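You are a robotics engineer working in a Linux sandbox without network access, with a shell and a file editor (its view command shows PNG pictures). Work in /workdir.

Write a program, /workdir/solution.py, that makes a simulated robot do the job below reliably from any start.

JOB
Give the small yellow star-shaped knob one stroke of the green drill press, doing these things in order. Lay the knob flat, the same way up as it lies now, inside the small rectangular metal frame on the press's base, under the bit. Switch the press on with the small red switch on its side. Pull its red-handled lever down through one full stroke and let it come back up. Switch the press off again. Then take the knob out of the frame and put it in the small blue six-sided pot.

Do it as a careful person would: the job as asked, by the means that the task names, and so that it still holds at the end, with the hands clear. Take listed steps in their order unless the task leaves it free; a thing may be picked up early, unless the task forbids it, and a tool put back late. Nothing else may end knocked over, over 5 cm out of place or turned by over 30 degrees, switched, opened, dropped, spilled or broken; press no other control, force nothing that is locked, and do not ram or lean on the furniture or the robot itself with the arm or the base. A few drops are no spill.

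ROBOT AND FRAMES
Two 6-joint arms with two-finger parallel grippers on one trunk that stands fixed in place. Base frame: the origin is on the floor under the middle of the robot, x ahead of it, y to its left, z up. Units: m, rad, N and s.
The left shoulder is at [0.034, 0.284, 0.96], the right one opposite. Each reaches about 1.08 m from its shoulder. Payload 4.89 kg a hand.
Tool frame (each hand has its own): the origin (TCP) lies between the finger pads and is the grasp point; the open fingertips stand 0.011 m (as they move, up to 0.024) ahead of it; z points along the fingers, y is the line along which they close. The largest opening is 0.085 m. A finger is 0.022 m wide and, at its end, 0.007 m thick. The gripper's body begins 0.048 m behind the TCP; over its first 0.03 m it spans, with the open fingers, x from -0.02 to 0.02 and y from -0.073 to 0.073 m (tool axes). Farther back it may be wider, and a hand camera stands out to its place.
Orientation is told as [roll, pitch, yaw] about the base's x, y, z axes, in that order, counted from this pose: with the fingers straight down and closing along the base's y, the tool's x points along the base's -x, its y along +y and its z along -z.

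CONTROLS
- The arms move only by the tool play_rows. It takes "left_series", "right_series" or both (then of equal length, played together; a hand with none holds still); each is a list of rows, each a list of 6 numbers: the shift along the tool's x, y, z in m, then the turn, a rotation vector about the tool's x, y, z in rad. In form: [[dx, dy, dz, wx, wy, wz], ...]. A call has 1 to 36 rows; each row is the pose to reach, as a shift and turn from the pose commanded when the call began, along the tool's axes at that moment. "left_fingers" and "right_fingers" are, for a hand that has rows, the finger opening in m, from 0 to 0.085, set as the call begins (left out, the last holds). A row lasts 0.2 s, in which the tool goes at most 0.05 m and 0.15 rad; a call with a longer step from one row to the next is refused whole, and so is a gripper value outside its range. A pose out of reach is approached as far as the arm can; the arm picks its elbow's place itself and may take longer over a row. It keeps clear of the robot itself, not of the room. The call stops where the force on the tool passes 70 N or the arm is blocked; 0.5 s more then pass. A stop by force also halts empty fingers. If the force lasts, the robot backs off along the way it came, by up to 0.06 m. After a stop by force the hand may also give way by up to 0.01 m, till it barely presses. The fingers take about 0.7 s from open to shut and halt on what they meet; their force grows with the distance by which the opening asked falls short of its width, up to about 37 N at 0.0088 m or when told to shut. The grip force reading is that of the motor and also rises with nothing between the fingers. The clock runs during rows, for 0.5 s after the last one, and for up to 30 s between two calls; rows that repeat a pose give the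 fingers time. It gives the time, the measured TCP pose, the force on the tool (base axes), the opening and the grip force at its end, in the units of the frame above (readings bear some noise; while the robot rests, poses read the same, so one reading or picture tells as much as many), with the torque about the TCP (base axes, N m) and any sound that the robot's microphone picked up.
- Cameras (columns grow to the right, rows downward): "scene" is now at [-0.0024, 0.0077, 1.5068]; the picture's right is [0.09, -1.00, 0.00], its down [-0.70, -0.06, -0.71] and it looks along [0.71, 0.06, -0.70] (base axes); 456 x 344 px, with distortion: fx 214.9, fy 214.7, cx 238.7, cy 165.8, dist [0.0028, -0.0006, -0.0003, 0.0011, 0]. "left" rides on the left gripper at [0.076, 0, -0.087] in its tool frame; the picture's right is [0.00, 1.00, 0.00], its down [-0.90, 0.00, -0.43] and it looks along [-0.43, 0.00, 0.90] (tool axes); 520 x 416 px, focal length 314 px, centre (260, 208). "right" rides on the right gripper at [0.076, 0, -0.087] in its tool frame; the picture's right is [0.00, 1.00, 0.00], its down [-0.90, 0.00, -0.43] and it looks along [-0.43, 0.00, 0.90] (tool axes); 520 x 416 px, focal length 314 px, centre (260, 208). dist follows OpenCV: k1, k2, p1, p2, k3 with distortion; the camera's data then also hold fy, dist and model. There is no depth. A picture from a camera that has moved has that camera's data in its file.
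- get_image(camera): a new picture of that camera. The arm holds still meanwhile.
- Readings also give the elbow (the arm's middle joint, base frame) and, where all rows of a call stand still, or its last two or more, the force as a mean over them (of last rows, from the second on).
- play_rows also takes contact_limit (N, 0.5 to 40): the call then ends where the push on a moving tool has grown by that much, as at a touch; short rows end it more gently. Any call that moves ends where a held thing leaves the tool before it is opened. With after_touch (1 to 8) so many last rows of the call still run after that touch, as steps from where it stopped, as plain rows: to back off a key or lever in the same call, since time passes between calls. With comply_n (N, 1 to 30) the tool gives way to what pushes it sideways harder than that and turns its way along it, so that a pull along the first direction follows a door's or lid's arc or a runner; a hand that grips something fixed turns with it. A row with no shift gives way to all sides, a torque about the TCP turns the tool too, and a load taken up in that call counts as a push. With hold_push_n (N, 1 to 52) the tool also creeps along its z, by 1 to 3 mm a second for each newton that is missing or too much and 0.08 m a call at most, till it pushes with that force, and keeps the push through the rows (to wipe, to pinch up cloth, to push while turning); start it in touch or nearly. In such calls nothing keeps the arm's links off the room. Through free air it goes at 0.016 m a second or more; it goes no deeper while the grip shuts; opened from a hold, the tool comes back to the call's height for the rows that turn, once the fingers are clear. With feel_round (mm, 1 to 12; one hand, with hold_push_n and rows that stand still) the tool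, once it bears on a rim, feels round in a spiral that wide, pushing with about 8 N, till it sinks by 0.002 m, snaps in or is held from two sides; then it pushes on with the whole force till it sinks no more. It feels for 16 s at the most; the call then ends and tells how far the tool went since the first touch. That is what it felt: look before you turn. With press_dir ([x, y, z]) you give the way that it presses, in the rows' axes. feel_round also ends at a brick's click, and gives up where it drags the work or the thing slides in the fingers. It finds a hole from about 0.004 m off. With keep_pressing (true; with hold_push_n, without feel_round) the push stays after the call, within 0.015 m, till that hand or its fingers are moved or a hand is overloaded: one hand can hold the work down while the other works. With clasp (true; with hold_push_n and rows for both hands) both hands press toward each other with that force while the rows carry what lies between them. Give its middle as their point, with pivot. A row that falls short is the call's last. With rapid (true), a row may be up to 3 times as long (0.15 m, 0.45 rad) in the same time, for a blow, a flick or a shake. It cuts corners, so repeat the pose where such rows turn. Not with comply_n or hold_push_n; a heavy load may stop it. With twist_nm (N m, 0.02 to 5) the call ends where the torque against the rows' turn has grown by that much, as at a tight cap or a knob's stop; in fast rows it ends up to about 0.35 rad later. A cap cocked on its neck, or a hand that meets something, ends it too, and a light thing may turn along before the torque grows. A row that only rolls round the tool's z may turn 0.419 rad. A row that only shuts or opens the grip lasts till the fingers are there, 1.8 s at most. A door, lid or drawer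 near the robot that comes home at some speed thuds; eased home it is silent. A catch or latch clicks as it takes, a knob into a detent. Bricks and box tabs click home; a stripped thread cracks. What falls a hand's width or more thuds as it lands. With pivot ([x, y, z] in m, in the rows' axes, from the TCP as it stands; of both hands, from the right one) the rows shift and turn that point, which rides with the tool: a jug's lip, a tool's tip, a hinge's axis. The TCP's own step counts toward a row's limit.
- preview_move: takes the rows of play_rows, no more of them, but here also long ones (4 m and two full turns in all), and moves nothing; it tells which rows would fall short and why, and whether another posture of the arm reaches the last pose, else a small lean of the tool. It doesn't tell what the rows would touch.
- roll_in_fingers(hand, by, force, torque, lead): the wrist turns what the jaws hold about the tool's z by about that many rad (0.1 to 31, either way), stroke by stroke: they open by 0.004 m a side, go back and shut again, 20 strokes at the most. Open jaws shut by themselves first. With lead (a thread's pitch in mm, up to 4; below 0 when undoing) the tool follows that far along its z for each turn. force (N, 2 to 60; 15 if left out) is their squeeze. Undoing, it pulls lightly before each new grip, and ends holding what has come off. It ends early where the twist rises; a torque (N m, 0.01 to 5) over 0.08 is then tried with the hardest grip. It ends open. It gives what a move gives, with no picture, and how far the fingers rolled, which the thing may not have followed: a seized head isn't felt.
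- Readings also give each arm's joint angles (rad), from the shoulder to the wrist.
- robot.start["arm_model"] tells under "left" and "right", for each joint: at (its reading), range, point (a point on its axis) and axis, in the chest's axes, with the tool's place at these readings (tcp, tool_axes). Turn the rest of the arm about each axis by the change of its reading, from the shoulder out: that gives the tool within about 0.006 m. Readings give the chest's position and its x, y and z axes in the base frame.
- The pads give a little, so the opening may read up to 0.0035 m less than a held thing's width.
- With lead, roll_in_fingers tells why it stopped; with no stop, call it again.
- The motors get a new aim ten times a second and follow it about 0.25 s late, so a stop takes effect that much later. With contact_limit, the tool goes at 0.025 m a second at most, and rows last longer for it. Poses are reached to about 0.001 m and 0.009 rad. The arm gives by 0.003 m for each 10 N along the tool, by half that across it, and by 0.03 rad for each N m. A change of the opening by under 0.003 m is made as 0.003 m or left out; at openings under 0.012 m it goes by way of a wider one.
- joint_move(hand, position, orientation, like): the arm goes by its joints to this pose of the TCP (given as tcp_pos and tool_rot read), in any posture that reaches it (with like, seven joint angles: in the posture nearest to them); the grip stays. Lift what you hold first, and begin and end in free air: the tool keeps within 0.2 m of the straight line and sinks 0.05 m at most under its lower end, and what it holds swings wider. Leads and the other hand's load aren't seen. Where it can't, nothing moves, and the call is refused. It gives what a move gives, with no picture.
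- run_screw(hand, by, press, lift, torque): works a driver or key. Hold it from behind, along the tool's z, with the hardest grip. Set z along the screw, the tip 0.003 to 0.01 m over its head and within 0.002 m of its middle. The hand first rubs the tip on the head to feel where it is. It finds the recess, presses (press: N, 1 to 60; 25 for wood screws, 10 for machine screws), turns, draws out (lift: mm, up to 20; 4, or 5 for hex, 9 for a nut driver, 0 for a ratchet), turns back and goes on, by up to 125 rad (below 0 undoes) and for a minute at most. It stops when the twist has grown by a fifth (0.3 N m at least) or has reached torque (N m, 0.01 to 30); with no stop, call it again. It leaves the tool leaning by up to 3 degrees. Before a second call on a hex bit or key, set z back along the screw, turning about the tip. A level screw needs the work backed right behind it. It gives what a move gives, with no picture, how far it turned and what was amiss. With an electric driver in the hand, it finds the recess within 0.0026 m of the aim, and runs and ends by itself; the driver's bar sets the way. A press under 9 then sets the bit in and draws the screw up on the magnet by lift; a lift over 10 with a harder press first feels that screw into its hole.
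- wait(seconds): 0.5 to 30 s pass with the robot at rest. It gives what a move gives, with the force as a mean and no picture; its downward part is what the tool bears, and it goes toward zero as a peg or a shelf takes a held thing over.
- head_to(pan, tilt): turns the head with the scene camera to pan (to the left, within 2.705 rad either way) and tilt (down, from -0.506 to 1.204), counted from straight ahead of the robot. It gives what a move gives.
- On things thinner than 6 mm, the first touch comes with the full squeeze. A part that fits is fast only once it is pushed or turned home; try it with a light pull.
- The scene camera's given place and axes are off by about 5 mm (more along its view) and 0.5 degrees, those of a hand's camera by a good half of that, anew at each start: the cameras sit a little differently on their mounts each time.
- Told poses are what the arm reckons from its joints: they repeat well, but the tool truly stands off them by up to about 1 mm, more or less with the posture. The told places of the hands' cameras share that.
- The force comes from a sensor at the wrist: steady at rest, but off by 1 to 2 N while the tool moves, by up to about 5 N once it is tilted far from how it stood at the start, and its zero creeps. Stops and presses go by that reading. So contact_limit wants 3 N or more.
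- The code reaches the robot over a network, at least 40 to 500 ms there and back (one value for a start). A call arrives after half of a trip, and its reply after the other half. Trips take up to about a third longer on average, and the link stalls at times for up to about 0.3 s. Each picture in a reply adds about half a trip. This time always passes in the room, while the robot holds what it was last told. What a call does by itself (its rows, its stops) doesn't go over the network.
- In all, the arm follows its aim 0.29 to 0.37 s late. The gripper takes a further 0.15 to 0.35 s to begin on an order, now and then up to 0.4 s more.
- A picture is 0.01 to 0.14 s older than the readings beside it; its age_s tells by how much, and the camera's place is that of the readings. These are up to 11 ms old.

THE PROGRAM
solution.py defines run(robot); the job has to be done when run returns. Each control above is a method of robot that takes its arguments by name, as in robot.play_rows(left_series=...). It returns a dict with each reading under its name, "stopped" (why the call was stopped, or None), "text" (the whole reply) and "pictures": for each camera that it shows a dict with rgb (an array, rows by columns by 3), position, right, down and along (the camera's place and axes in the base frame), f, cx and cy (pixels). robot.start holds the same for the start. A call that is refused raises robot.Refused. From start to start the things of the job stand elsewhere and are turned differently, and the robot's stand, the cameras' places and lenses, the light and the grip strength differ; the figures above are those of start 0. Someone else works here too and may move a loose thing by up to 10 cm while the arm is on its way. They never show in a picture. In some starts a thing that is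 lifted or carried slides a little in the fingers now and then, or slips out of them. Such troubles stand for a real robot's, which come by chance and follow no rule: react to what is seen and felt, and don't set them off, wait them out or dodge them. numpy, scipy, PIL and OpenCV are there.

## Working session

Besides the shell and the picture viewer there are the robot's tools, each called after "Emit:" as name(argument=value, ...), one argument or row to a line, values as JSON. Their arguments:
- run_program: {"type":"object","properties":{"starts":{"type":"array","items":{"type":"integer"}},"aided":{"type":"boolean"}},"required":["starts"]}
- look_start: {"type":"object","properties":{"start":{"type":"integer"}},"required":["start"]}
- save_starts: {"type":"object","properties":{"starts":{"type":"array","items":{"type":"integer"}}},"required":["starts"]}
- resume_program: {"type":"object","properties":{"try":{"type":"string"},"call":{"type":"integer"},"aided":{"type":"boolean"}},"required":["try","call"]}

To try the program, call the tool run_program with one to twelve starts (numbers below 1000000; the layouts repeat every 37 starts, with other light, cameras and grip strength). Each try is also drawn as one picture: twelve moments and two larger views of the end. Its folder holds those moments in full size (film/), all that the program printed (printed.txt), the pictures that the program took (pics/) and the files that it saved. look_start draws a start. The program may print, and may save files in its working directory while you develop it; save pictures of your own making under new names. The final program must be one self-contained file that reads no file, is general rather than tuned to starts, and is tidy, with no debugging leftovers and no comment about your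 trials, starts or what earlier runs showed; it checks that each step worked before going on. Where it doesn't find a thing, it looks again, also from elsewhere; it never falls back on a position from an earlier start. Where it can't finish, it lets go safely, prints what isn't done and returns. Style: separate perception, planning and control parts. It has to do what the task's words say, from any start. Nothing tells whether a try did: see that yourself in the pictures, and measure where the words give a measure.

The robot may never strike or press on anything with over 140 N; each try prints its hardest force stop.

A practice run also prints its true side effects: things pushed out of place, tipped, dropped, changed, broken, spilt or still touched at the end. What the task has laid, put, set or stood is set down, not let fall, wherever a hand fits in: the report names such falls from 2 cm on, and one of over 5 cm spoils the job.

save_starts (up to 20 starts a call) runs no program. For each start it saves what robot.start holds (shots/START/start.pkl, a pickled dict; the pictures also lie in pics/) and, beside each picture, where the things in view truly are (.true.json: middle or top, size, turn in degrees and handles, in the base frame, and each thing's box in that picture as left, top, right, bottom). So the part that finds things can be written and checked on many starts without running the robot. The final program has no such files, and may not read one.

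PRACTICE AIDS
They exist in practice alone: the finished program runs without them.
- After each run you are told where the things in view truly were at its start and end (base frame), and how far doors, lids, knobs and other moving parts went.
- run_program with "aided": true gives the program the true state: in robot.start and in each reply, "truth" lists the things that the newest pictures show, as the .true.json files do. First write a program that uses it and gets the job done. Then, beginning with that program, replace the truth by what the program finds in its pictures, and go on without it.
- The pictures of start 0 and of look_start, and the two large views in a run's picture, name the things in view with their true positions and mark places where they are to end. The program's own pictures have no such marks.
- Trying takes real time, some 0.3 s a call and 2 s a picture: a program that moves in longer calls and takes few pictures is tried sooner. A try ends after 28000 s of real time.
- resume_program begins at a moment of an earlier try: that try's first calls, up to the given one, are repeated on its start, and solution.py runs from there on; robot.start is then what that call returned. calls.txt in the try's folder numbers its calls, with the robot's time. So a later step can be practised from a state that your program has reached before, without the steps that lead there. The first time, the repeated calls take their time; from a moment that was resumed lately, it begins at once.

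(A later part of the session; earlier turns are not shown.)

View /tmp/m63130.png

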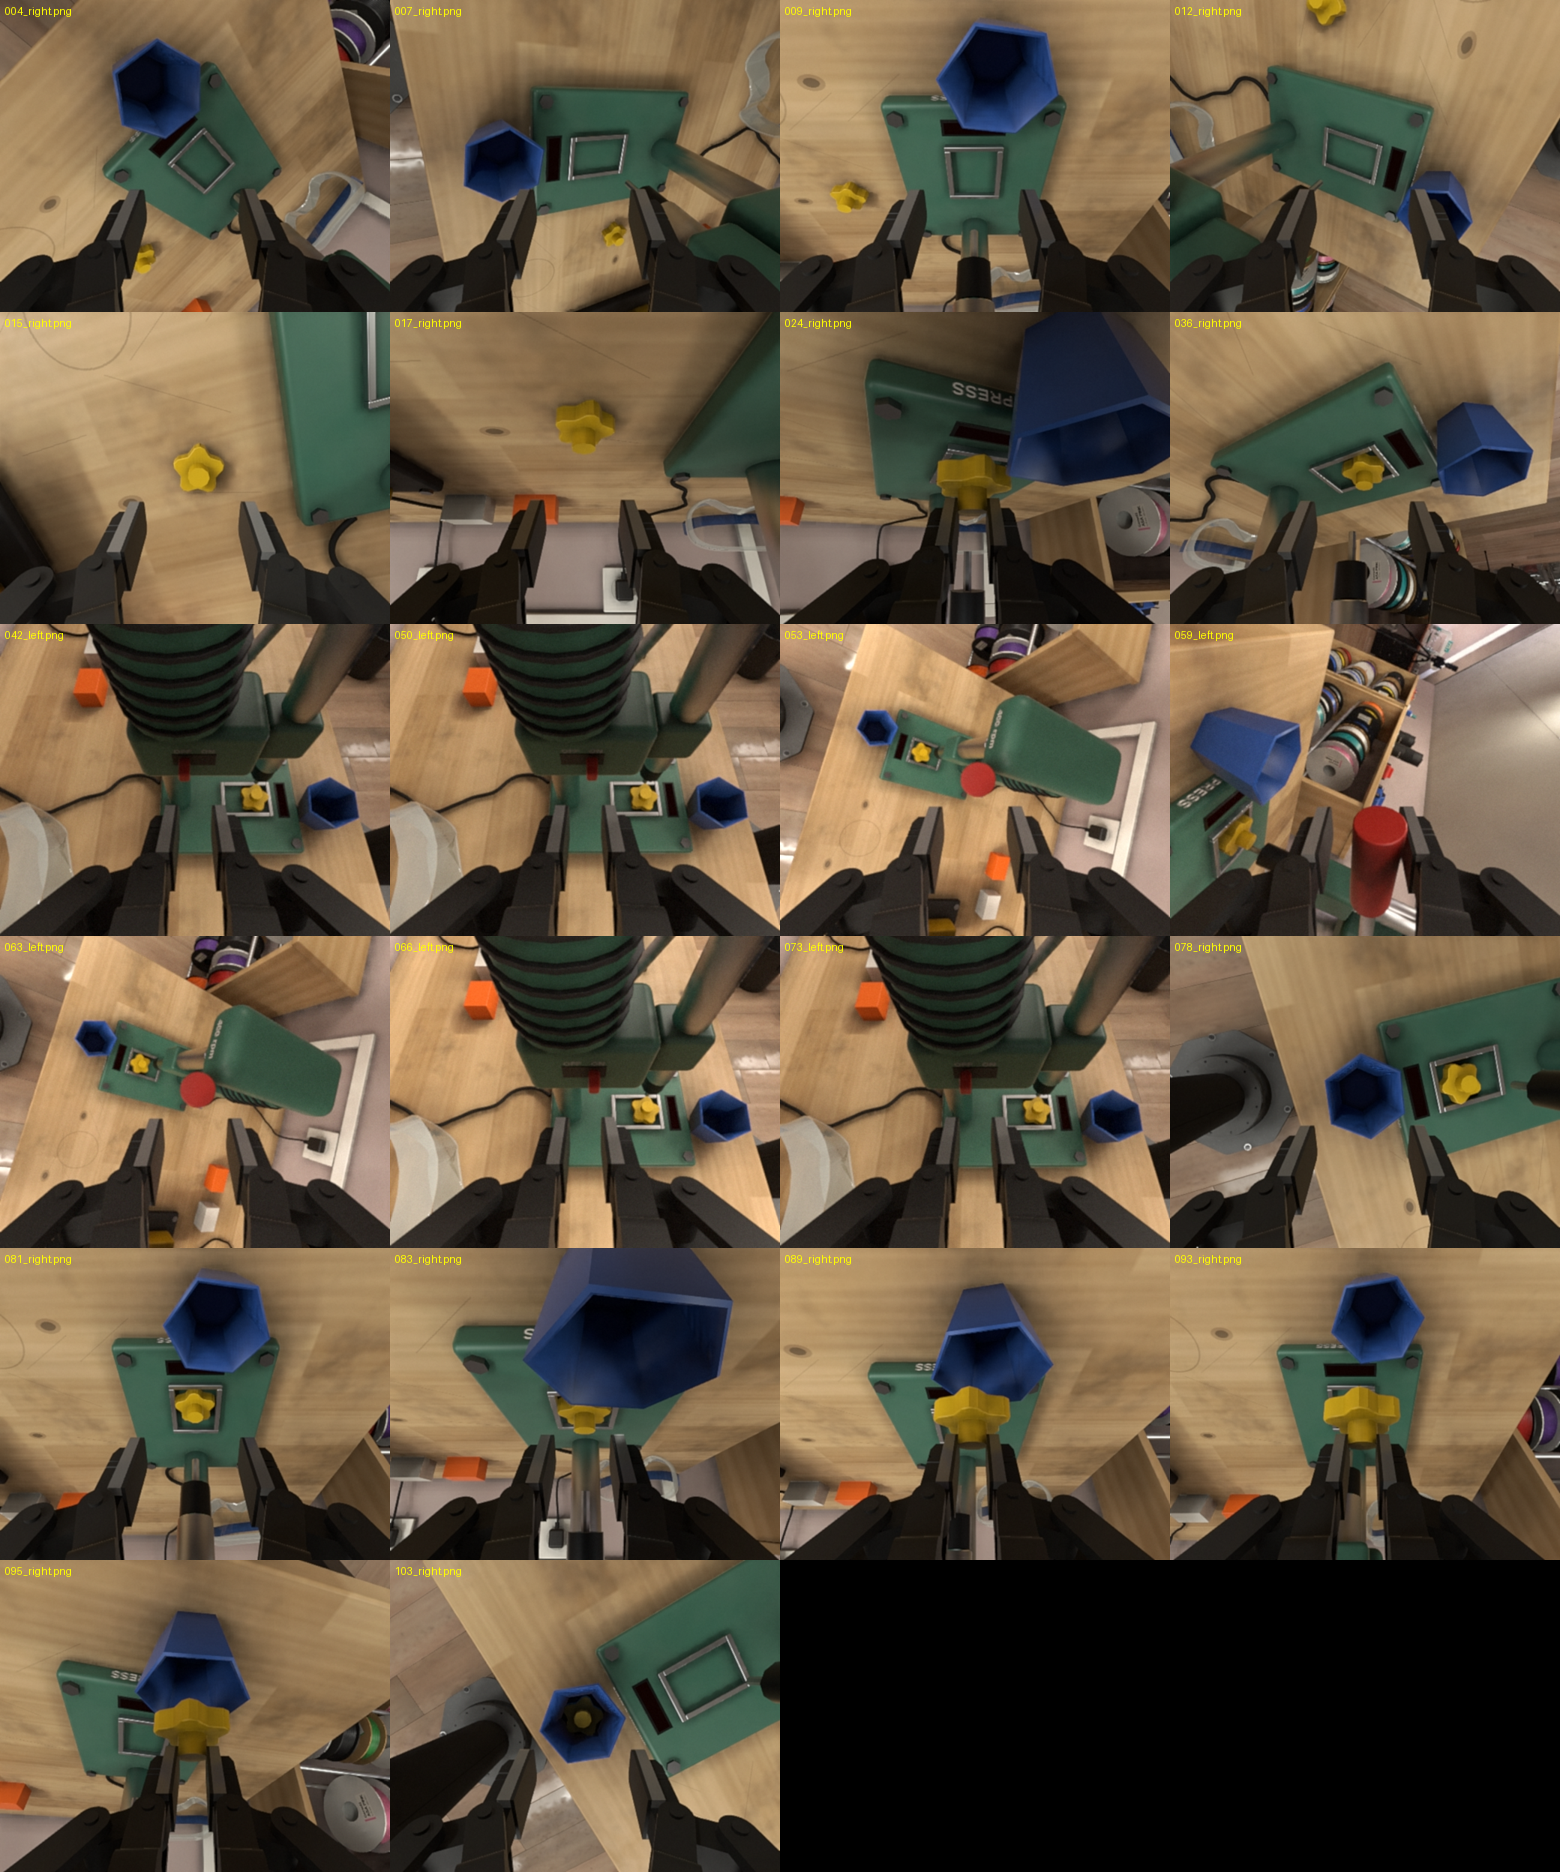

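```bash
cd /workdir && wc -l src/*.py && ls dev && cat src/a_head.py && grep -n "^def \|^class \|    def " src/[b-h]*.py
```

```text
  178 src/a_head.py
  129 src/b_shapes.py
  455 src/c_percept.py
   77 src/d_kin.py
  265 src/e_plan.py
  299 src/f_moves.py
  228 src/g_control.py
  357 src/h_job.py
 1988 total
__pycache__
a.txt
b.txt
ba0.py
build.py
c1.png
c1.txt
c2.png
c2.txt
cal35.pkl
col.py
common.py
digest.py
e1.py
e2.py
e3.py
e4.py
ed.py
exp2.py
explore1.py
feas.py
feas2.py
hooks.py
inject.py
lib0.py
m.png
m0.png
m1.png
m2.png
mont.py
show.py
shp.py
shp2.py
t.py
t_allhand.py
t_carry.py
t_col.py
t_fallen.py
t_hand.py
t_iter.py
t_lay.py
t_margin.py
t_opp.py
t_out.py
t_park.py
t_plan.py
t_potreach.py
t_right.py
t_scene.py
t_slide.py
t_start.py
t_sv.py
tab.py
tab2.py
vis.py
"""One stroke of the drill press on the star knob, then the knob into the pot.

The file has five parts: geometry and the shapes of the things, perception,
planning, control, and the job itself. Poses are 4 x 4 matrices in the robot's
base frame unless a name says otherwise. The press's own frame has its origin
on the base plate in the middle of the metal frame, x toward the column, y to
the switch's side and z up.
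"""
import collections
import contextlib
import itertools

import cv2
import numpy as np
from scipy.ndimage import map_coordinates
from scipy.optimize import least_squares, minimize
from scipy.spatial.transform import Rotation

# =============================================================================
# Geometry
# =============================================================================

X, Y, Z = np.eye(3)
FINGERS_DOWN = np.diag([-1.0, 1.0, -1.0])
rad = np.radians


class Setback(Exception):
    """Something went otherwise than planned; the step may be tried again."""


class Unfinished(Exception):
    """A step of the job could not be done."""


def unit(vector):
    vector = np.asarray(vector, float)
    return vector / np.linalg.norm(vector, axis=-1, keepdims=True)


def wrap(angle, period=2 * np.pi):
    return (angle + period / 2) % period - period / 2


def turn(axis, angle):
    """Rotation matrix about an axis; a stack of them for an array of angles."""
    return Rotation.from_rotvec(np.multiply.outer(angle, axis)).as_matrix()


def pose(position=(0, 0, 0), rotation=np.eye(3)):
    matrix = np.eye(4)
    matrix[:3, :3] = rotation
    matrix[:3, 3] = position
    return matrix


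def nudge(change):
    """The pose of a shift and a rotation vector, given as six numbers."""
    return pose(change[:3], Rotation.from_rotvec(change[3:]).as_matrix())


def inverse(frame):
    return pose(-frame[:3, :3].T @ frame[:3, 3], frame[:3, :3].T)


def offset(start, end):
    """Shift and rotation vector from one pose to another, in the first one's axes."""
    step = inverse(start) @ end
    return np.r_[step[:3, 3], Rotation.from_matrix(step[:3, :3]).as_rotvec()]


def to_outer(frame, points):
    return np.asarray(points) @ frame[:3, :3].T + frame[:3, 3]


def to_inner(frame, points):
    return (np.asarray(points) - frame[:3, 3]) @ frame[:3, :3]


def placed(frames, spheres):
    """Spheres (x, y, z, radius) of a frame in the outer one; a set for each of a stack of frames."""
    centres = spheres[:, :3] @ np.swapaxes(frames[..., :3, :3], -1, -2) + frames[..., None, :3, 3]
    return np.concatenate([centres, np.broadcast_to(spheres[:, 3:], centres[..., :1].shape)], -1)


def underside(spheres):
    return (spheres[:, 2] - spheres[:, 3]).min()


def level_pose(x, y, z, angle):
    return pose((x, y, z), turn(Z, angle))


def shifted(frame, shift):
    return pose(frame[:3, 3] + shift, frame[:3, :3])


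def heading(frame):
    return np.arctan2(frame[1, 0], frame[0, 0])


def unspun(frame):
    """The frame with the same origin and z axis that is turned least from upright."""
    return pose(frame[:3, 3], turn(unit(np.cross(Z, frame[:3, 2]) + 1e-9 * X), np.arccos(min(frame[2, 2], 1.0))))


def apart(first, second):
    """How far apart two poses are, seen from above."""
    return np.linalg.norm(first[:2, 3] - second[:2, 3])


def interpolate(poses, step, angle_step):
    """Poses along straight lines through the given ones, no farther apart than the steps."""
    path = [poses[0]]
    for start, end in zip(poses[:-1], poses[1:]):
        change = offset(start, end)
        size = max(np.linalg.norm(change[:3]) / step, np.linalg.norm(change[3:]) / angle_step)
        count = max(1, int(np.ceil(size)))
        parts = np.outer(np.arange(1, count + 1) / count, change)
        steps = np.tile(np.eye(4), (count, 1, 1))
        steps[:, :3, 3] = parts[:, :3]
        steps[:, :3, :3] = Rotation.from_rotvec(parts[:, 3:]).as_matrix()
        path.extend(start @ steps)


class Box:
    def __init__(self, low, high):
        self.middle = (np.array(high) + low) / 2
        self.half = (np.array(high) - low) / 2

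    def distance(self, points):
        over = np.abs(points - self.middle) - self.half
        return np.linalg.norm(np.maximum(over, 0), axis=-1) + np.minimum(over.max(-1), 0)

    def corners(self):
        """Points that span the box as it is made, with rounded edges."""
        inset = 0.45 * self.half.min() * (1 - np.eye(3))
        signs = np.array(list(itertools.product((-1, 1), repeat=3)))
        return (self.middle + signs[:, None] * (self.half - inset)).reshape(-1, 3)


class Cylinder:
    def __init__(self, start, end, radius):
        span = np.array(end, float) - start
        self.middle = start + span / 2
        self.axis = unit(span)
        self.half = np.linalg.norm(span) / 2
        self.radius = radius

    def distance(self, points):
        relative = points - self.middle
        along = relative @ self.axis
        radial = np.sqrt(np.maximum((relative ** 2).sum(-1) - along ** 2, 0)) - self.radius
        return extruded(radial, np.abs(along) - self.half)

    def corners(self):
        side = unit(np.cross(self.axis, Y + 0.1 * X))
        ring = self.radius * turn(self.axis, np.arange(12) * np.pi / 6) @ side
        return np.vstack([self.middle + end * self.half * self.axis + ring for end in (-1, 1)])


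class Wall:
    """Everything behind a plane whose normal points into the room."""

    def __init__(self, point, normal):
        self.point = np.array(point)
        self.normal = unit(normal)

    def distance(self, points):
        return (points - self.point) @ self.normal


def extruded(across, along):
    """Signed distance to a prism, from the distances to its outline and to its ends."""
    outside = np.hypot(np.maximum(across, 0), np.maximum(along, 0))
    return outside + np.minimum(np.maximum(across, along), 0)

src/b_shapes.py:35:def lever_frame(angle):
src/b_shapes.py:40:def lever_part(span, radius):
src/b_shapes.py:47:def polar(points):
src/b_shapes.py:51:class Knob:
src/b_shapes.py:59:    def star_radius(angle):
src/b_shapes.py:63:    def distance(cls, points):
src/b_shapes.py:70:    def rim(cls):
src/b_shapes.py:76:    def spheres(cls):
src/b_shapes.py:82:class Pot:
src/b_shapes.py:90:    def beyond_wall(cls, points):
src/b_shapes.py:96:    def distance(cls, points):
src/b_shapes.py:101:    def wall_distance(cls, points):
src/b_shapes.py:110:def fingertip(gap):
src/b_shapes.py:115:def hand_spheres(gap, held=None):
src/c_percept.py:14:class View:
src/c_percept.py:17:    def __init__(self, picture, side=None, tool=None, gap=None):
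src/c_percept.py:26:    def project(self, points, frame=np.eye(4)):
src/c_percept.py:30:    def rays(self, pixels):
src/c_percept.py:34:    def on_plane(self, pixel, point, normal=Z):
src/c_percept.py:38:    def pixel_size(self, point):
src/c_percept.py:41:    def inside(self, pixels, margin=0):
src/c_percept.py:45:    def past_the_fingers(self, pixels):
src/c_percept.py:54:    def colour(self, name):
src/c_percept.py:58:    def blobs(self, name, least_area=6):
src/c_percept.py:65:def sample(image, pixels, outside=0.0):
src/c_percept.py:71:class PressFinder:
src/c_percept.py:74:    def __init__(self, view):
src/c_percept.py:81:    def drawn(self, corner_sets, press):
src/c_percept.py:88:    def likeness(self, press):
src/c_percept.py:95:    def refine(self, press):
src/c_percept.py:96:        def moved(change):
src/c_percept.py:104:    def search(self):
src/c_percept.py:112:            def share(image, points):
src/c_percept.py:122:def plate_marks():
src/c_percept.py:134:def stripe_middle(profile, half, flank):
src/c_percept.py:154:def measure_marks(view, press, reach):
src/c_percept.py:175:def mark_errors(view, press, marks, pixels):
src/c_percept.py:182:def softened(errors):
src/c_percept.py:187:class Survey:
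src/c_percept.py:195:    def __init__(self, press):
src/c_percept.py:200:    def place(self, view, posture=np.zeros(6)):
src/c_percept.py:204:    def add(self, view):
src/c_percept.py:213:    def fitted_alone(self, view, spread=np.array([0.004] * 3 + [0.01] * 3), reaches=(0.009, 0.004, 0.002)):
src/c_percept.py:222:            def errors(scaled):
src/c_percept.py:233:    def adjust(self):
src/c_percept.py:237:        def errors(scaled):
src/c_percept.py:247:    def anchored(self, view):
src/c_percept.py:253:def switch_travel(view, press):
src/c_percept.py:265:def handle_seen(view, press, angle):
src/c_percept.py:281:def agreement(sighting):
src/c_percept.py:285:def outline(view, thing, mask, screen, count=140):
src/c_percept.py:300:def standing_outline(view, thing, press, mask):
src/c_percept.py:312:def points_on_rays(view, thing, pixels, place):
src/c_percept.py:319:def fit_outlines(thing, outlines, guess, spread, about):
src/c_percept.py:329:    def moved(scaled):
src/c_percept.py:332:    def misses(scaled):
src/c_percept.py:341:def support_under(press, point):
src/c_percept.py:347:def patches(view, thing, press):
src/c_percept.py:361:def find_standing(view, thing, press):
src/c_percept.py:371:def patch_at(view, thing, place):
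src/c_percept.py:382:def find_fallen(views, press, place):
src/c_percept.py:392:    def fitted(middle):
src/c_percept.py:404:def still_there(view, thing, press, place):
src/c_percept.py:416:def knob_in_hand(view, held, pot):
src/c_percept.py:431:    def fitted(pitch, spin):
src/c_percept.py:446:def knob_in_pot(view, pot):
src/d_kin.py:10:class Kinematics:
src/d_kin.py:13:    def __init__(self, start, side):
src/d_kin.py:19:        def link(a, b):
src/d_kin.py:30:    def mirrored(self, rotations):
src/d_kin.py:33:    def chain(self, joints):
src/d_kin.py:51:    def tool_poses(self, joints):
src/d_kin.py:54:    def joints_for(self, poses, slack=0.0):
src/d_kin.py:74:    def spare(self, joints):
src/e_plan.py:3:def spheres_along(start, end, count, radius):
src/e_plan.py:9:class Body:
src/e_plan.py:12:    def __init__(self, kinematics, joints, hand):
src/e_plan.py:28:    def coarse(self):
src/e_plan.py:32:def sphere_gaps(first, second):
src/e_plan.py:40:def shape_gaps(shape, spheres):
src/e_plan.py:45:class Workspace:
src/e_plan.py:65:    def __init__(self, press, doubt):
src/e_plan.py:69:    def shapes(self):
src/e_plan.py:74:    def gaps(self, spheres, ignore=()):
src/e_plan.py:84:    def carrying_risk(self, points):
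src/e_plan.py:102:    def clearance(self, body, ignore=(), other=None):
src/e_plan.py:115:def shortfall(value, wanted):
src/e_plan.py:119:def cheapest_chain(costs, steps):
src/e_plan.py:132:class Planner:
src/e_plan.py:141:    def __init__(self, kinematics, workspace):
src/e_plan.py:146:    def clearance(self, joints, hand, ignore=()):
src/e_plan.py:149:    def costs(self, pose_lists, hand, ignore=(), need=0.002, wanted=0.015):
src/e_plan.py:163:    def passable(self, poses, hand, ignore=(), need=0.001):
src/e_plan.py:167:    def effort(self, first, second):
src/e_plan.py:170:    def line(self, first, second):
src/e_plan.py:174:    def low_way(self, start, goal, hand, held):
src/e_plan.py:192:    def transit(self, start, goal, hand):
src/e_plan.py:199:        def free(joints):
src/e_plan.py:210:    def bowed(self, ends, free):
src/e_plan.py:222:    def roundabout(self, ends, free):
src/e_plan.py:224:        def joined(first, second):
src/e_plan.py:234:    def search(self, start, goal, free):
src/e_plan.py:239:        def grow(tree, target, reach):
src/e_plan.py:257:    def shortened(self, corners, joined):
src/f_moves.py:25:def ranked(costs, pose_lists, count=4):
src/f_moves.py:30:def best_of(plans):
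src/f_moves.py:34:def cheapest(plans):
src/f_moves.py:38:def backed(tool, distance):
src/f_moves.py:42:def leaning(azimuth, tilt):
src/f_moves.py:47:def askew_to(press, tool):
src/f_moves.py:52:def parking(planner, side):
src/f_moves.py:64:def viewing(target, distance, azimuth, slant, roll):
src/f_moves.py:70:def viewpoints(planner, joints, held, target, look):
src/f_moves.py:90:def hub_grip(azimuth, tilt):
src/f_moves.py:97:def star_grip(knob, azimuth, tilt):
src/f_moves.py:102:def overturned(knob):
src/f_moves.py:106:def under_chuck(press, knob):
src/f_moves.py:110:def way_down(press, knob, grip):
src/f_moves.py:117:def pick_gap(press, knob):
src/f_moves.py:123:def seating_way(press, held, angle):
src/f_moves.py:133:def seatings(planner, held):
src/f_moves.py:142:def picks(planner, knob, tilts):
src/f_moves.py:153:def picks_for_frame(planner, knob):
src/f_moves.py:162:def picks_for_bench(planner, knob):
src/f_moves.py:174:def set_downs(planner, held):
src/f_moves.py:192:def pot_way(pot, held, azimuth, tilt, ahead):
src/f_moves.py:201:def pottings(planner, joints, pot, held):
src/f_moves.py:213:def picks_for_pot(planner, knob, pot):
src/f_moves.py:223:def switch_ways(planner):
src/f_moves.py:239:class LeverPath:
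src/f_moves.py:247:    def __init__(self, press, flip, stances):
src/f_moves.py:251:    def on_lever(cls, angle, swing, lean, flip):
src/f_moves.py:256:    def at(self, angle):
src/f_moves.py:260:    def between(self, first, last):
src/f_moves.py:263:    def __getitem__(self, index):
src/f_moves.py:267:    def angle_of(self, tool):
src/f_moves.py:272:    def best(cls, planner, flip):
src/f_moves.py:297:def lever_ways(planner):
src/g_control.py:13:def paced(path, pace):
src/g_control.py:28:def stopped_at(rows, tool):
src/g_control.py:35:class Arm:
src/g_control.py:38:    def __init__(self, robot, side):
src/g_control.py:45:    def read(self, reply):
src/g_control.py:46:        def value(name):
src/g_control.py:56:    def body(self):
src/g_control.py:59:    def play(self, rows, fingers=None, **options):
src/g_control.py:79:    def follow(self, path, pace=BRISK, fingers=None, **options):
src/g_control.py:84:    def go(self, *goals, pace=STEADY, fingers=None, **options):
src/g_control.py:89:    def settle(self):
src/g_control.py:98:    def shift(self, shift, pace=SLOW, **options):
src/g_control.py:101:    def touch(self, shift, force=4, pace=CREEP):
src/g_control.py:105:    def set_fingers(self, gap):
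src/g_control.py:110:    def leaving_by(self, *way_out):
src/g_control.py:118:class Rig:
src/g_control.py:121:    def __init__(self, robot, press):
src/g_control.py:138:    def press(self):
src/g_control.py:141:    def other(self, arm):
src/g_control.py:144:    def choose(self, plans_for, penalty=lambda side: 0.0):
src/g_control.py:150:    def park(self, arm):
src/g_control.py:159:    def travel(self, arm, plans, gap=None):
src/g_control.py:164:    def move(self, arm, plans, gap):
src/g_control.py:175:    def routes(self, arm, plans, hand):
src/g_control.py:183:    def picture(self, arm):
src/g_control.py:189:    def notice_pot(self, view, tolerance):
src/g_control.py:197:    def scene(self):
src/g_control.py:200:    def look_at(self, arm, target, look):
src/g_control.py:208:    def calibrate(self, arm):
src/h_job.py:12:def find_press(robot):
src/h_job.py:25:class Job:
src/h_job.py:28:    def __init__(self, robot):
src/h_job.py:38:    def do(self, step):
src/h_job.py:49:    def empty_hands(self):
src/h_job.py:58:    def beneath(self, knob):
src/h_job.py:62:    def search_places(self, thing):
src/h_job.py:72:    def measure(self, thing, arm, place, looks):
src/h_job.py:96:    def locate(self, thing, arm):
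src/h_job.py:105:    def handy_arm(self, plans_for):
src/h_job.py:111:    def take(self, arm, plans, knob):
src/h_job.py:129:    def carry(self, arm, plans_for):
src/h_job.py:140:    def release(self, arm, gap):
src/h_job.py:144:    def set_down(self, arm):
src/h_job.py:153:    def move_to_open_bench(self, knob):
src/h_job.py:163:    def land(self, arm, landing):
src/h_job.py:175:    def seat(self, arm):
src/h_job.py:188:    def is_seated(self, arm):
src/h_job.py:196:    def hover_over_pot(self, arm):
src/h_job.py:207:    def lower_into_pot(self, arm):
src/h_job.py:219:    def is_potted(self, arm):
src/h_job.py:225:    def lay_knob_in_frame(self):
src/h_job.py:243:    def switch_on(self):
src/h_job.py:246:    def switch_off(self):
src/h_job.py:249:    def slide_switch(self, goal):
src/h_job.py:274:    def switch_reading(self, arm):
src/h_job.py:281:    def pull_lever(self):
src/h_job.py:309:    def put_knob_in_pot(self):
src/h_job.py:327:    def stand_clear(self):
src/h_job.py:332:    def give_up(self):
src/h_job.py:339:def run(robot):
```

```bash
cd /workdir && cat src/h_job.py
```

```text
# =============================================================================
# The job
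# =============================================================================

ATTEMPTS = 9
SWITCH_TOLERANCE = 0.003
SEARCH_PLACES = [(-0.08, -0.17), (0.1, -0.18), (-0.11, 0.0), (-0.08, 0.16), (0.1, 0.15), (-0.12, -0.33)]


def find_press(robot):
    """The press's rough pose and the scene view that shows it."""
    view = View(robot.start["pictures"]["scene"])
    for pan, tilt in ((0.0, 0.75), (-0.6, 0.75), (0.6, 0.75), (0.0, 1.0), (None, None)):
        press = PressFinder(view).search()
        if press is not None:
            return press, view
        if pan is not None:
            robot.head_to(pan=pan, tilt=tilt)
            view = View(robot.get_image(camera="scene")["pictures"]["scene"])
    raise Unfinished("the drill press wasn't found")


class Job:
    """The steps of the job. Each one looks, acts and checks, and is tried again after a setback."""

    def __init__(self, robot):
        press, view = find_press(robot)
        self.rig = Rig(robot, press)
        self.places = self.rig.workspace.places
        self.leads = {thing: [seen.pose for seen in find_standing(view, thing, press)] for thing in (Knob, Pot)}
        self.places.update({thing: leads[0] for thing, leads in self.leads.items() if leads})
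        self.switch = None
        self.running = self.fallen = False
        self.flaws = []

    def do(self, step):
        """Run a step, with empty hands, till it finds its own result as it should be."""
        for _ in range(ATTEMPTS):
            try:
                self.empty_hands()
                if step():
                    return
            except Setback as setback:
                print(f"Setback: {setback}.")
        raise Unfinished("it didn't work in several attempts")

    def empty_hands(self):
        for arm in self.rig.arms.values():
            if arm.held is not None:
                self.set_down(arm)
            if arm.lost_at is not None:
                self.places[Knob], arm.lost_at, self.fallen = self.beneath(arm.lost_at), None, True

    # ---- Finding the loose things -------------------------------------------

    def beneath(self, knob):
        """Where the knob would lie if it fell straight from a pose."""
        return level_pose(*knob[:2, 3], support_under(self.rig.press, knob[:3, 3]), heading(knob))

    def search_places(self, thing):
        """Where to look for a thing: where it last was, where the head's camera sees it, then all over."""
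        if thing in self.places:
            yield self.places[thing]
        yield from self.leads.pop(thing, [])[1:]
        for arm in self.rig.arms.values():
            self.rig.park(arm)
        yield from (seen.pose for seen in find_standing(self.rig.scene(), thing, self.rig.press))
        yield from (self.rig.press @ pose((x, y, -PLATE_THICKNESS)) for x, y in SEARCH_PLACES)

    def measure(self, thing, arm, place, looks):
        """Look for a thing round a place, from more sides if it is seen poorly. Gives its pose or None."""
        views = []
        for index, look in enumerate(looks):
            view = self.rig.look_at(arm, to_outer(place, thing.MIDDLE * Z), look)
            sightings = find_standing(self.rig.survey.anchored(view), thing, self.rig.press) if view else []
            debug_seen(self, thing, sightings)
            if not sightings:
                if index > 0 and not views:
                    break
                continue
            views.append(view)
            seen = rough = sightings[0]
            if thing is Knob and self.fallen:
                rough = min(sightings, key=lambda sighting: apart(sighting.pose, place))
                seen = find_fallen(views, self.rig.press, rough.pose)
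                debug_fallen(self, seen)
            if seen.agreement > GOOD_AGREEMENT:
                self.places[thing] = seen.pose
                if apart(seen.pose, place) < 0.03:
                    return seen.pose
            place = rough.pose
        return None

    def locate(self, thing, arm):
        """A thing's pose, measured from close above it."""
        self.rig.calibrate(arm)
        for place in self.search_places(thing):
            found = self.measure(thing, arm, place, CLOSE_LOOKS[thing])
            if found is not None:
                return found
        raise Unfinished(f"the {thing.NAME} wasn't found on the bench")

    def handy_arm(self, plans_for):
        """The arm with the best plans, one whose camera is calibrated by preference, and those plans."""
        return self.rig.choose(plans_for, lambda side: (side not in self.rig.surveyed) + 0.2 * (side == "left"))

    # ---- Handling the knob --------------------------------------------------

    def take(self, arm, plans, knob):
        """Grip the knob, by its hub unless it is overturned, and lift it."""
        opening, width = pick_gap(self.rig.press, knob), STAR_GAP if overturned(knob) else HUB_GAP
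        hover, hop, grip = self.rig.travel(arm, plans, opening)
        if not still_there(self.rig.picture(arm), Knob, self.rig.press, knob):
            raise Setback("the knob isn't where it was")
        with arm.leaving_by(hop, hover):
            arm.go(hop, grip, pace=SLOW, contact_limit=5)
            if np.linalg.norm(offset(arm.pose, grip)[:3]) < 0.005:
                arm.set_fingers(0.0)
            debug("gripped", arm.gap)
            if abs(arm.gap - width) > 0.19 * width:
                arm.set_fingers(opening)
                raise Setback("the fingers didn't get hold of the knob")
            arm.held = inverse(arm.pose) @ shifted(knob, (arm.pose[:3, 3] - grip[:3, 3]) * Z)
            self.fallen = overturned(knob)
            del self.places[Knob]

    def carry(self, arm, plans_for):
        """Carry the knob to the start of a plan, and plan anew if it has slid in the fingers on the way."""
        for _ in range(3):
            way = self.rig.travel(arm, plans_for(self.rig.planners[arm.side], arm.held))
            held = knob_in_hand(self.rig.picture(arm), arm.held, self.places.get(Pot))
            debug_held(self, arm)
            if held is arm.held:
                return way
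            arm.held = held
        raise Setback("the knob doesn't keep still in the fingers")

    def release(self, arm, gap):
        self.places[Knob] = self.beneath(arm.pose @ arm.held)
        arm.set_fingers(gap)

    def set_down(self, arm):
        """Lay the held knob on an open part of the bench."""
        hover, hop, _ = self.rig.travel(arm, set_downs(self.rig.planners[arm.side], arm.held))
        with arm.leaving_by(hop, hover):
            arm.go(hop, pace=SLOW, contact_limit=6)
            arm.touch(-(HOP_HEIGHT + 0.005) * Z)
            debug("set down", np.degrees(np.arccos(min(1, (arm.pose @ arm.held)[2, 2]))), arm.pose[2, 3] - hop[2, 3] + HOP_HEIGHT)
            self.release(arm, WIDEST_GAP)

    def move_to_open_bench(self, knob):
        arm, plans = self.handy_arm(lambda planner: picks_for_bench(planner, knob))
        if not plans:
            raise Setback("the knob lies where the fingers don't fit round it")
        if arm.side in self.rig.surveyed:
            self.take(arm, plans, knob)
            self.set_down(arm)
        else:
            self.rig.calibrate(arm)

    def land(self, arm, landing):
        """Lower the held knob onto the plate between the frame's walls."""
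        for aside in (0, -0.0015, 0.0015, -0.003, 0.003):
            above = shifted(landing, aside * self.rig.press[:3, 1] + (FRAME_WALL + 0.002) * Z)
            arm.go(above, pace=SLOW, contact_limit=6)
            arm.touch(-(FRAME_WALL + 0.006) * Z)
            debug("landed", aside, arm.pose[:3, 3] - landing[:3, 3])
            if arm.pose[2, 3] - landing[2, 3] < 0.7 * FRAME_WALL:
                return
            arm.shift(0.003 * Z)
        raise Setback("the knob didn't go into the frame")

    def seat(self, arm):
        """Lay the held knob in the frame and slide it up to the front wall."""
        hover, hop, seat, landing = self.carry(arm, seatings)
        ahead = self.rig.press[:3, 0]
        with arm.leaving_by(hop, hover):
            arm.go(hop, pace=SLOW, contact_limit=6)
            self.land(arm, landing)
            arm.shift(0.0007 * Z)
            arm.touch(((seat[:3, 3] - arm.aim[:3, 3]) @ ahead - 0.005) * ahead)
            debug("at wall", to_inner(self.rig.press, arm.pose[:3, 3]) - to_inner(self.rig.press, seat[:3, 3]))
            arm.shift(-0.0005 * Z)
            self.release(arm, NARROW_GAP)

    def is_seated(self, arm):
        """Whether the knob is seen flat in the frame, with its hub clear of the bit."""
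        knob = self.measure(Knob, arm, self.places[Knob], SEAT_LOOKS)
        if knob is None:
            return False
        x, y, _ = to_inner(self.rig.press, knob[:3, 3])
        return -0.0145 < x < -0.0098 and abs(y) < 0.004

    def hover_over_pot(self, arm):
        """Carry the knob over the pot, and follow the pot if it has been moved meanwhile."""
        for _ in range(3):
            pot = self.places[Pot]
            way = self.carry(arm, lambda planner, held: pottings(planner, arm.joints, pot, held))
            if still_there(self.rig.latest, Pot, self.rig.press, pot):
                return way
            arm.shift(0.04 * Z)
            self.locate(Pot, arm)
        raise Setback("the pot isn't seen under the knob")

    def lower_into_pot(self, arm):
        """Set the held knob down on the pot's floor."""
        hover, end = self.hover_over_pot(arm)
        with arm.leaving_by(hover):
            arm.go(end, pace=CAREFUL, contact_limit=3.5)
            debug("in pot", arm.pose[:3, 3] - end[:3, 3])
            debug_look(self, arm)
            if arm.pose[2, 3] - end[2, 3] > 0.012:
                raise Setback("the knob didn't go down into the pot")
            arm.shift(0.002 * Z)
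            self.release(arm, POT_GAP)

    def is_potted(self, arm):
        pot = self.locate(Pot, arm)
        return knob_in_pot(self.rig.latest, pot)

    # ---- The steps ----------------------------------------------------------

    def lay_knob_in_frame(self):
        guess = self.places.get(Knob, self.rig.press)
        arm, _ = self.handy_arm(lambda planner: picks_for_frame(planner, guess) or picks_for_bench(planner, guess))
        knob = self.locate(Knob, arm)
        arm, plans = self.handy_arm(lambda planner: picks_for_frame(planner, knob))
        in_the_open = self.rig.press @ pose((*OPEN_BENCH, -PLATE_THICKNESS))
        _, easy_plans = self.handy_arm(lambda planner: picks_for_frame(planner, in_the_open))
        debug("pick", arm.side, cheapest(plans).cost, cheapest(easy_plans).cost)
        if not plans or plans[0].cost > cheapest(easy_plans).cost + 2.5:
            self.move_to_open_bench(knob)
        elif arm.side not in self.rig.surveyed:
            self.rig.calibrate(arm)
        else:
            self.take(arm, plans, knob)
            self.seat(arm)
            return self.is_seated(arm)
        return False

    def switch_on(self):
        return self.slide_switch(SWITCH_TRAVEL)

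    def switch_off(self):
        return self.slide_switch(0.0)

    def slide_switch(self, goal):
        """Straddle the slider and push it to one end of its travel."""
        arm, plans = self.rig.choose(switch_ways) if self.switch is None else self.switch[:2]
        way = self.rig.travel(arm, plans, SWITCH_GAP)
        reading = self.switch_reading(arm)
        self.switch = self.switch or (arm, [Plan(0.0, way)], reading)
        off_reading = self.switch[2]
        if abs(reading - off_reading - goal) > SWITCH_TOLERANCE:
            forward = -self.rig.press[:3, 0]
            travel = np.clip(reading - off_reading, 0, SWITCH_TRAVEL)
            before, after = (shifted(way[1], (place - SWITCH_TRAVEL / 2) * forward) for place in (travel, goal))
            push = np.sign(goal - travel) * forward
            if arm.go(backed(before, 0.02), before, pace=SLOW, contact_limit=8):
                self.running = True
                arm.go(shifted(after, 0.002 * push), pace=CAREFUL)
                debug("switch sliding", arm.force @ push, arm.gap)
                arm.touch(0.014 * push, 6, (0.0015, 0.02))
                debug("switch end", (arm.pose[:3, 3] - after[:3, 3]) @ push, arm.force @ push, arm.gap)
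                arm.go(after, pace=SLOW)
            arm.go(backed(arm.aim, 0.02), way[0])
            reading = self.switch_reading(arm)
        done = abs(reading - off_reading - goal) <= SWITCH_TOLERANCE
        self.running = goal > 0 or not done
        return done

    def switch_reading(self, arm):
        reading = switch_travel(self.rig.picture(arm), self.rig.press)
        debug("switch", reading)
        if reading is None:
            raise Setback("the switch isn't seen")
        return reading

    def pull_lever(self):
        """Cage the handle, pull till the stroke ends and go back up with it."""
        arm, plans = self.rig.choose(lever_ways)
        path = self.rig.travel(arm, plans, LEVER_GAP)
        if not handle_seen(self.rig.picture(arm), self.rig.press, 0.0):
            raise Setback("the lever's handle isn't seen")
        if not arm.go(path[1], pace=SLOW, contact_limit=8):
            arm.go(path[0])
            raise Setback("the fingers didn't go round the handle")
        arm.follow(path.between(0.0, FREE_STROKE), STEADY)
        for _ in range(2):
            arm.follow(path.between(path.angle_of(arm.aim), path.ANGLES[-1]), CAREFUL, contact_limit=14)
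            reached = path.angle_of(arm.pose)
            if reached > FULL_STROKE:
                break
        debug("lever", np.degrees(reached), arm.force, arm.gap)
        if not handle_seen(self.rig.picture(arm), self.rig.press, min(reached, LEVER_STROKE)):
            arm.go(backed(arm.aim, 0.04))
            raise Setback("the handle got away from the fingers")
        debug_truth()
        arm.follow(path.between(reached, 0.0), STEADY)
        arm.go(path[0])
        if reached <= FULL_STROKE:
            self.flaws.append("the stroke ended early, against something solid")
        if not handle_seen(self.rig.picture(arm), self.rig.press, 0.0):
            raise Unfinished("the lever didn't come back up")
        return True

    def put_knob_in_pot(self):
        knob, pot = (self.places.get(thing, self.rig.press) for thing in (Knob, Pot))
        arm, _ = self.handy_arm(lambda planner: picks_for_pot(planner, knob, pot) or picks_for_bench(planner, knob))
        if self.is_potted(arm):
            return True
        knob, pot = self.locate(Knob, arm), self.places[Pot]
        arm, plans = self.handy_arm(lambda planner: picks_for_pot(planner, knob, pot))
        debug("pick for pot", arm.side, cheapest(plans).cost)
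        if not plans:
            self.move_to_open_bench(knob)
        elif arm.side not in self.rig.surveyed:
            self.rig.calibrate(arm)
        else:
            self.take(arm, plans, knob)
            self.lower_into_pot(arm)
            return self.is_potted(arm)
        return False

    def stand_clear(self):
        for arm in self.rig.arms.values():
            self.rig.park(arm)
        return True

    def give_up(self):
        """Leave things safe: the knob set down, the press off and the hands clear, as far as that can be done."""
        for step in (self.switch_off, self.stand_clear) if self.running else (self.stand_clear,):
            with contextlib.suppress(Setback, Unfinished):
                self.do(step)


def run(robot):
    debug_start(robot)
    try:
        job = Job(robot)
    except Unfinished as trouble:
        print(f"Nothing is done, because {trouble}.")
        return
    steps = [("lay the knob in the frame", job.lay_knob_in_frame), ("switch the press on", job.switch_on),
             ("pull the lever", job.pull_lever), ("switch the press off", job.switch_off),
             ("put the knob in the pot", job.put_knob_in_pot), ("move the hands clear", job.stand_clear)]
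    for index, (name, step) in enumerate(steps):
        try:
            debug("STEP", name)
            job.do(step)
        except Unfinished as trouble:
            job.give_up()
            print(f"Stopped, because {trouble}. Not done: " + "; ".join(name for name, _ in steps[index:]) + ".")
            return
    print("Not done in full: " + "; ".join(job.flaws) + "." if job.flaws else "The job is done.")
```

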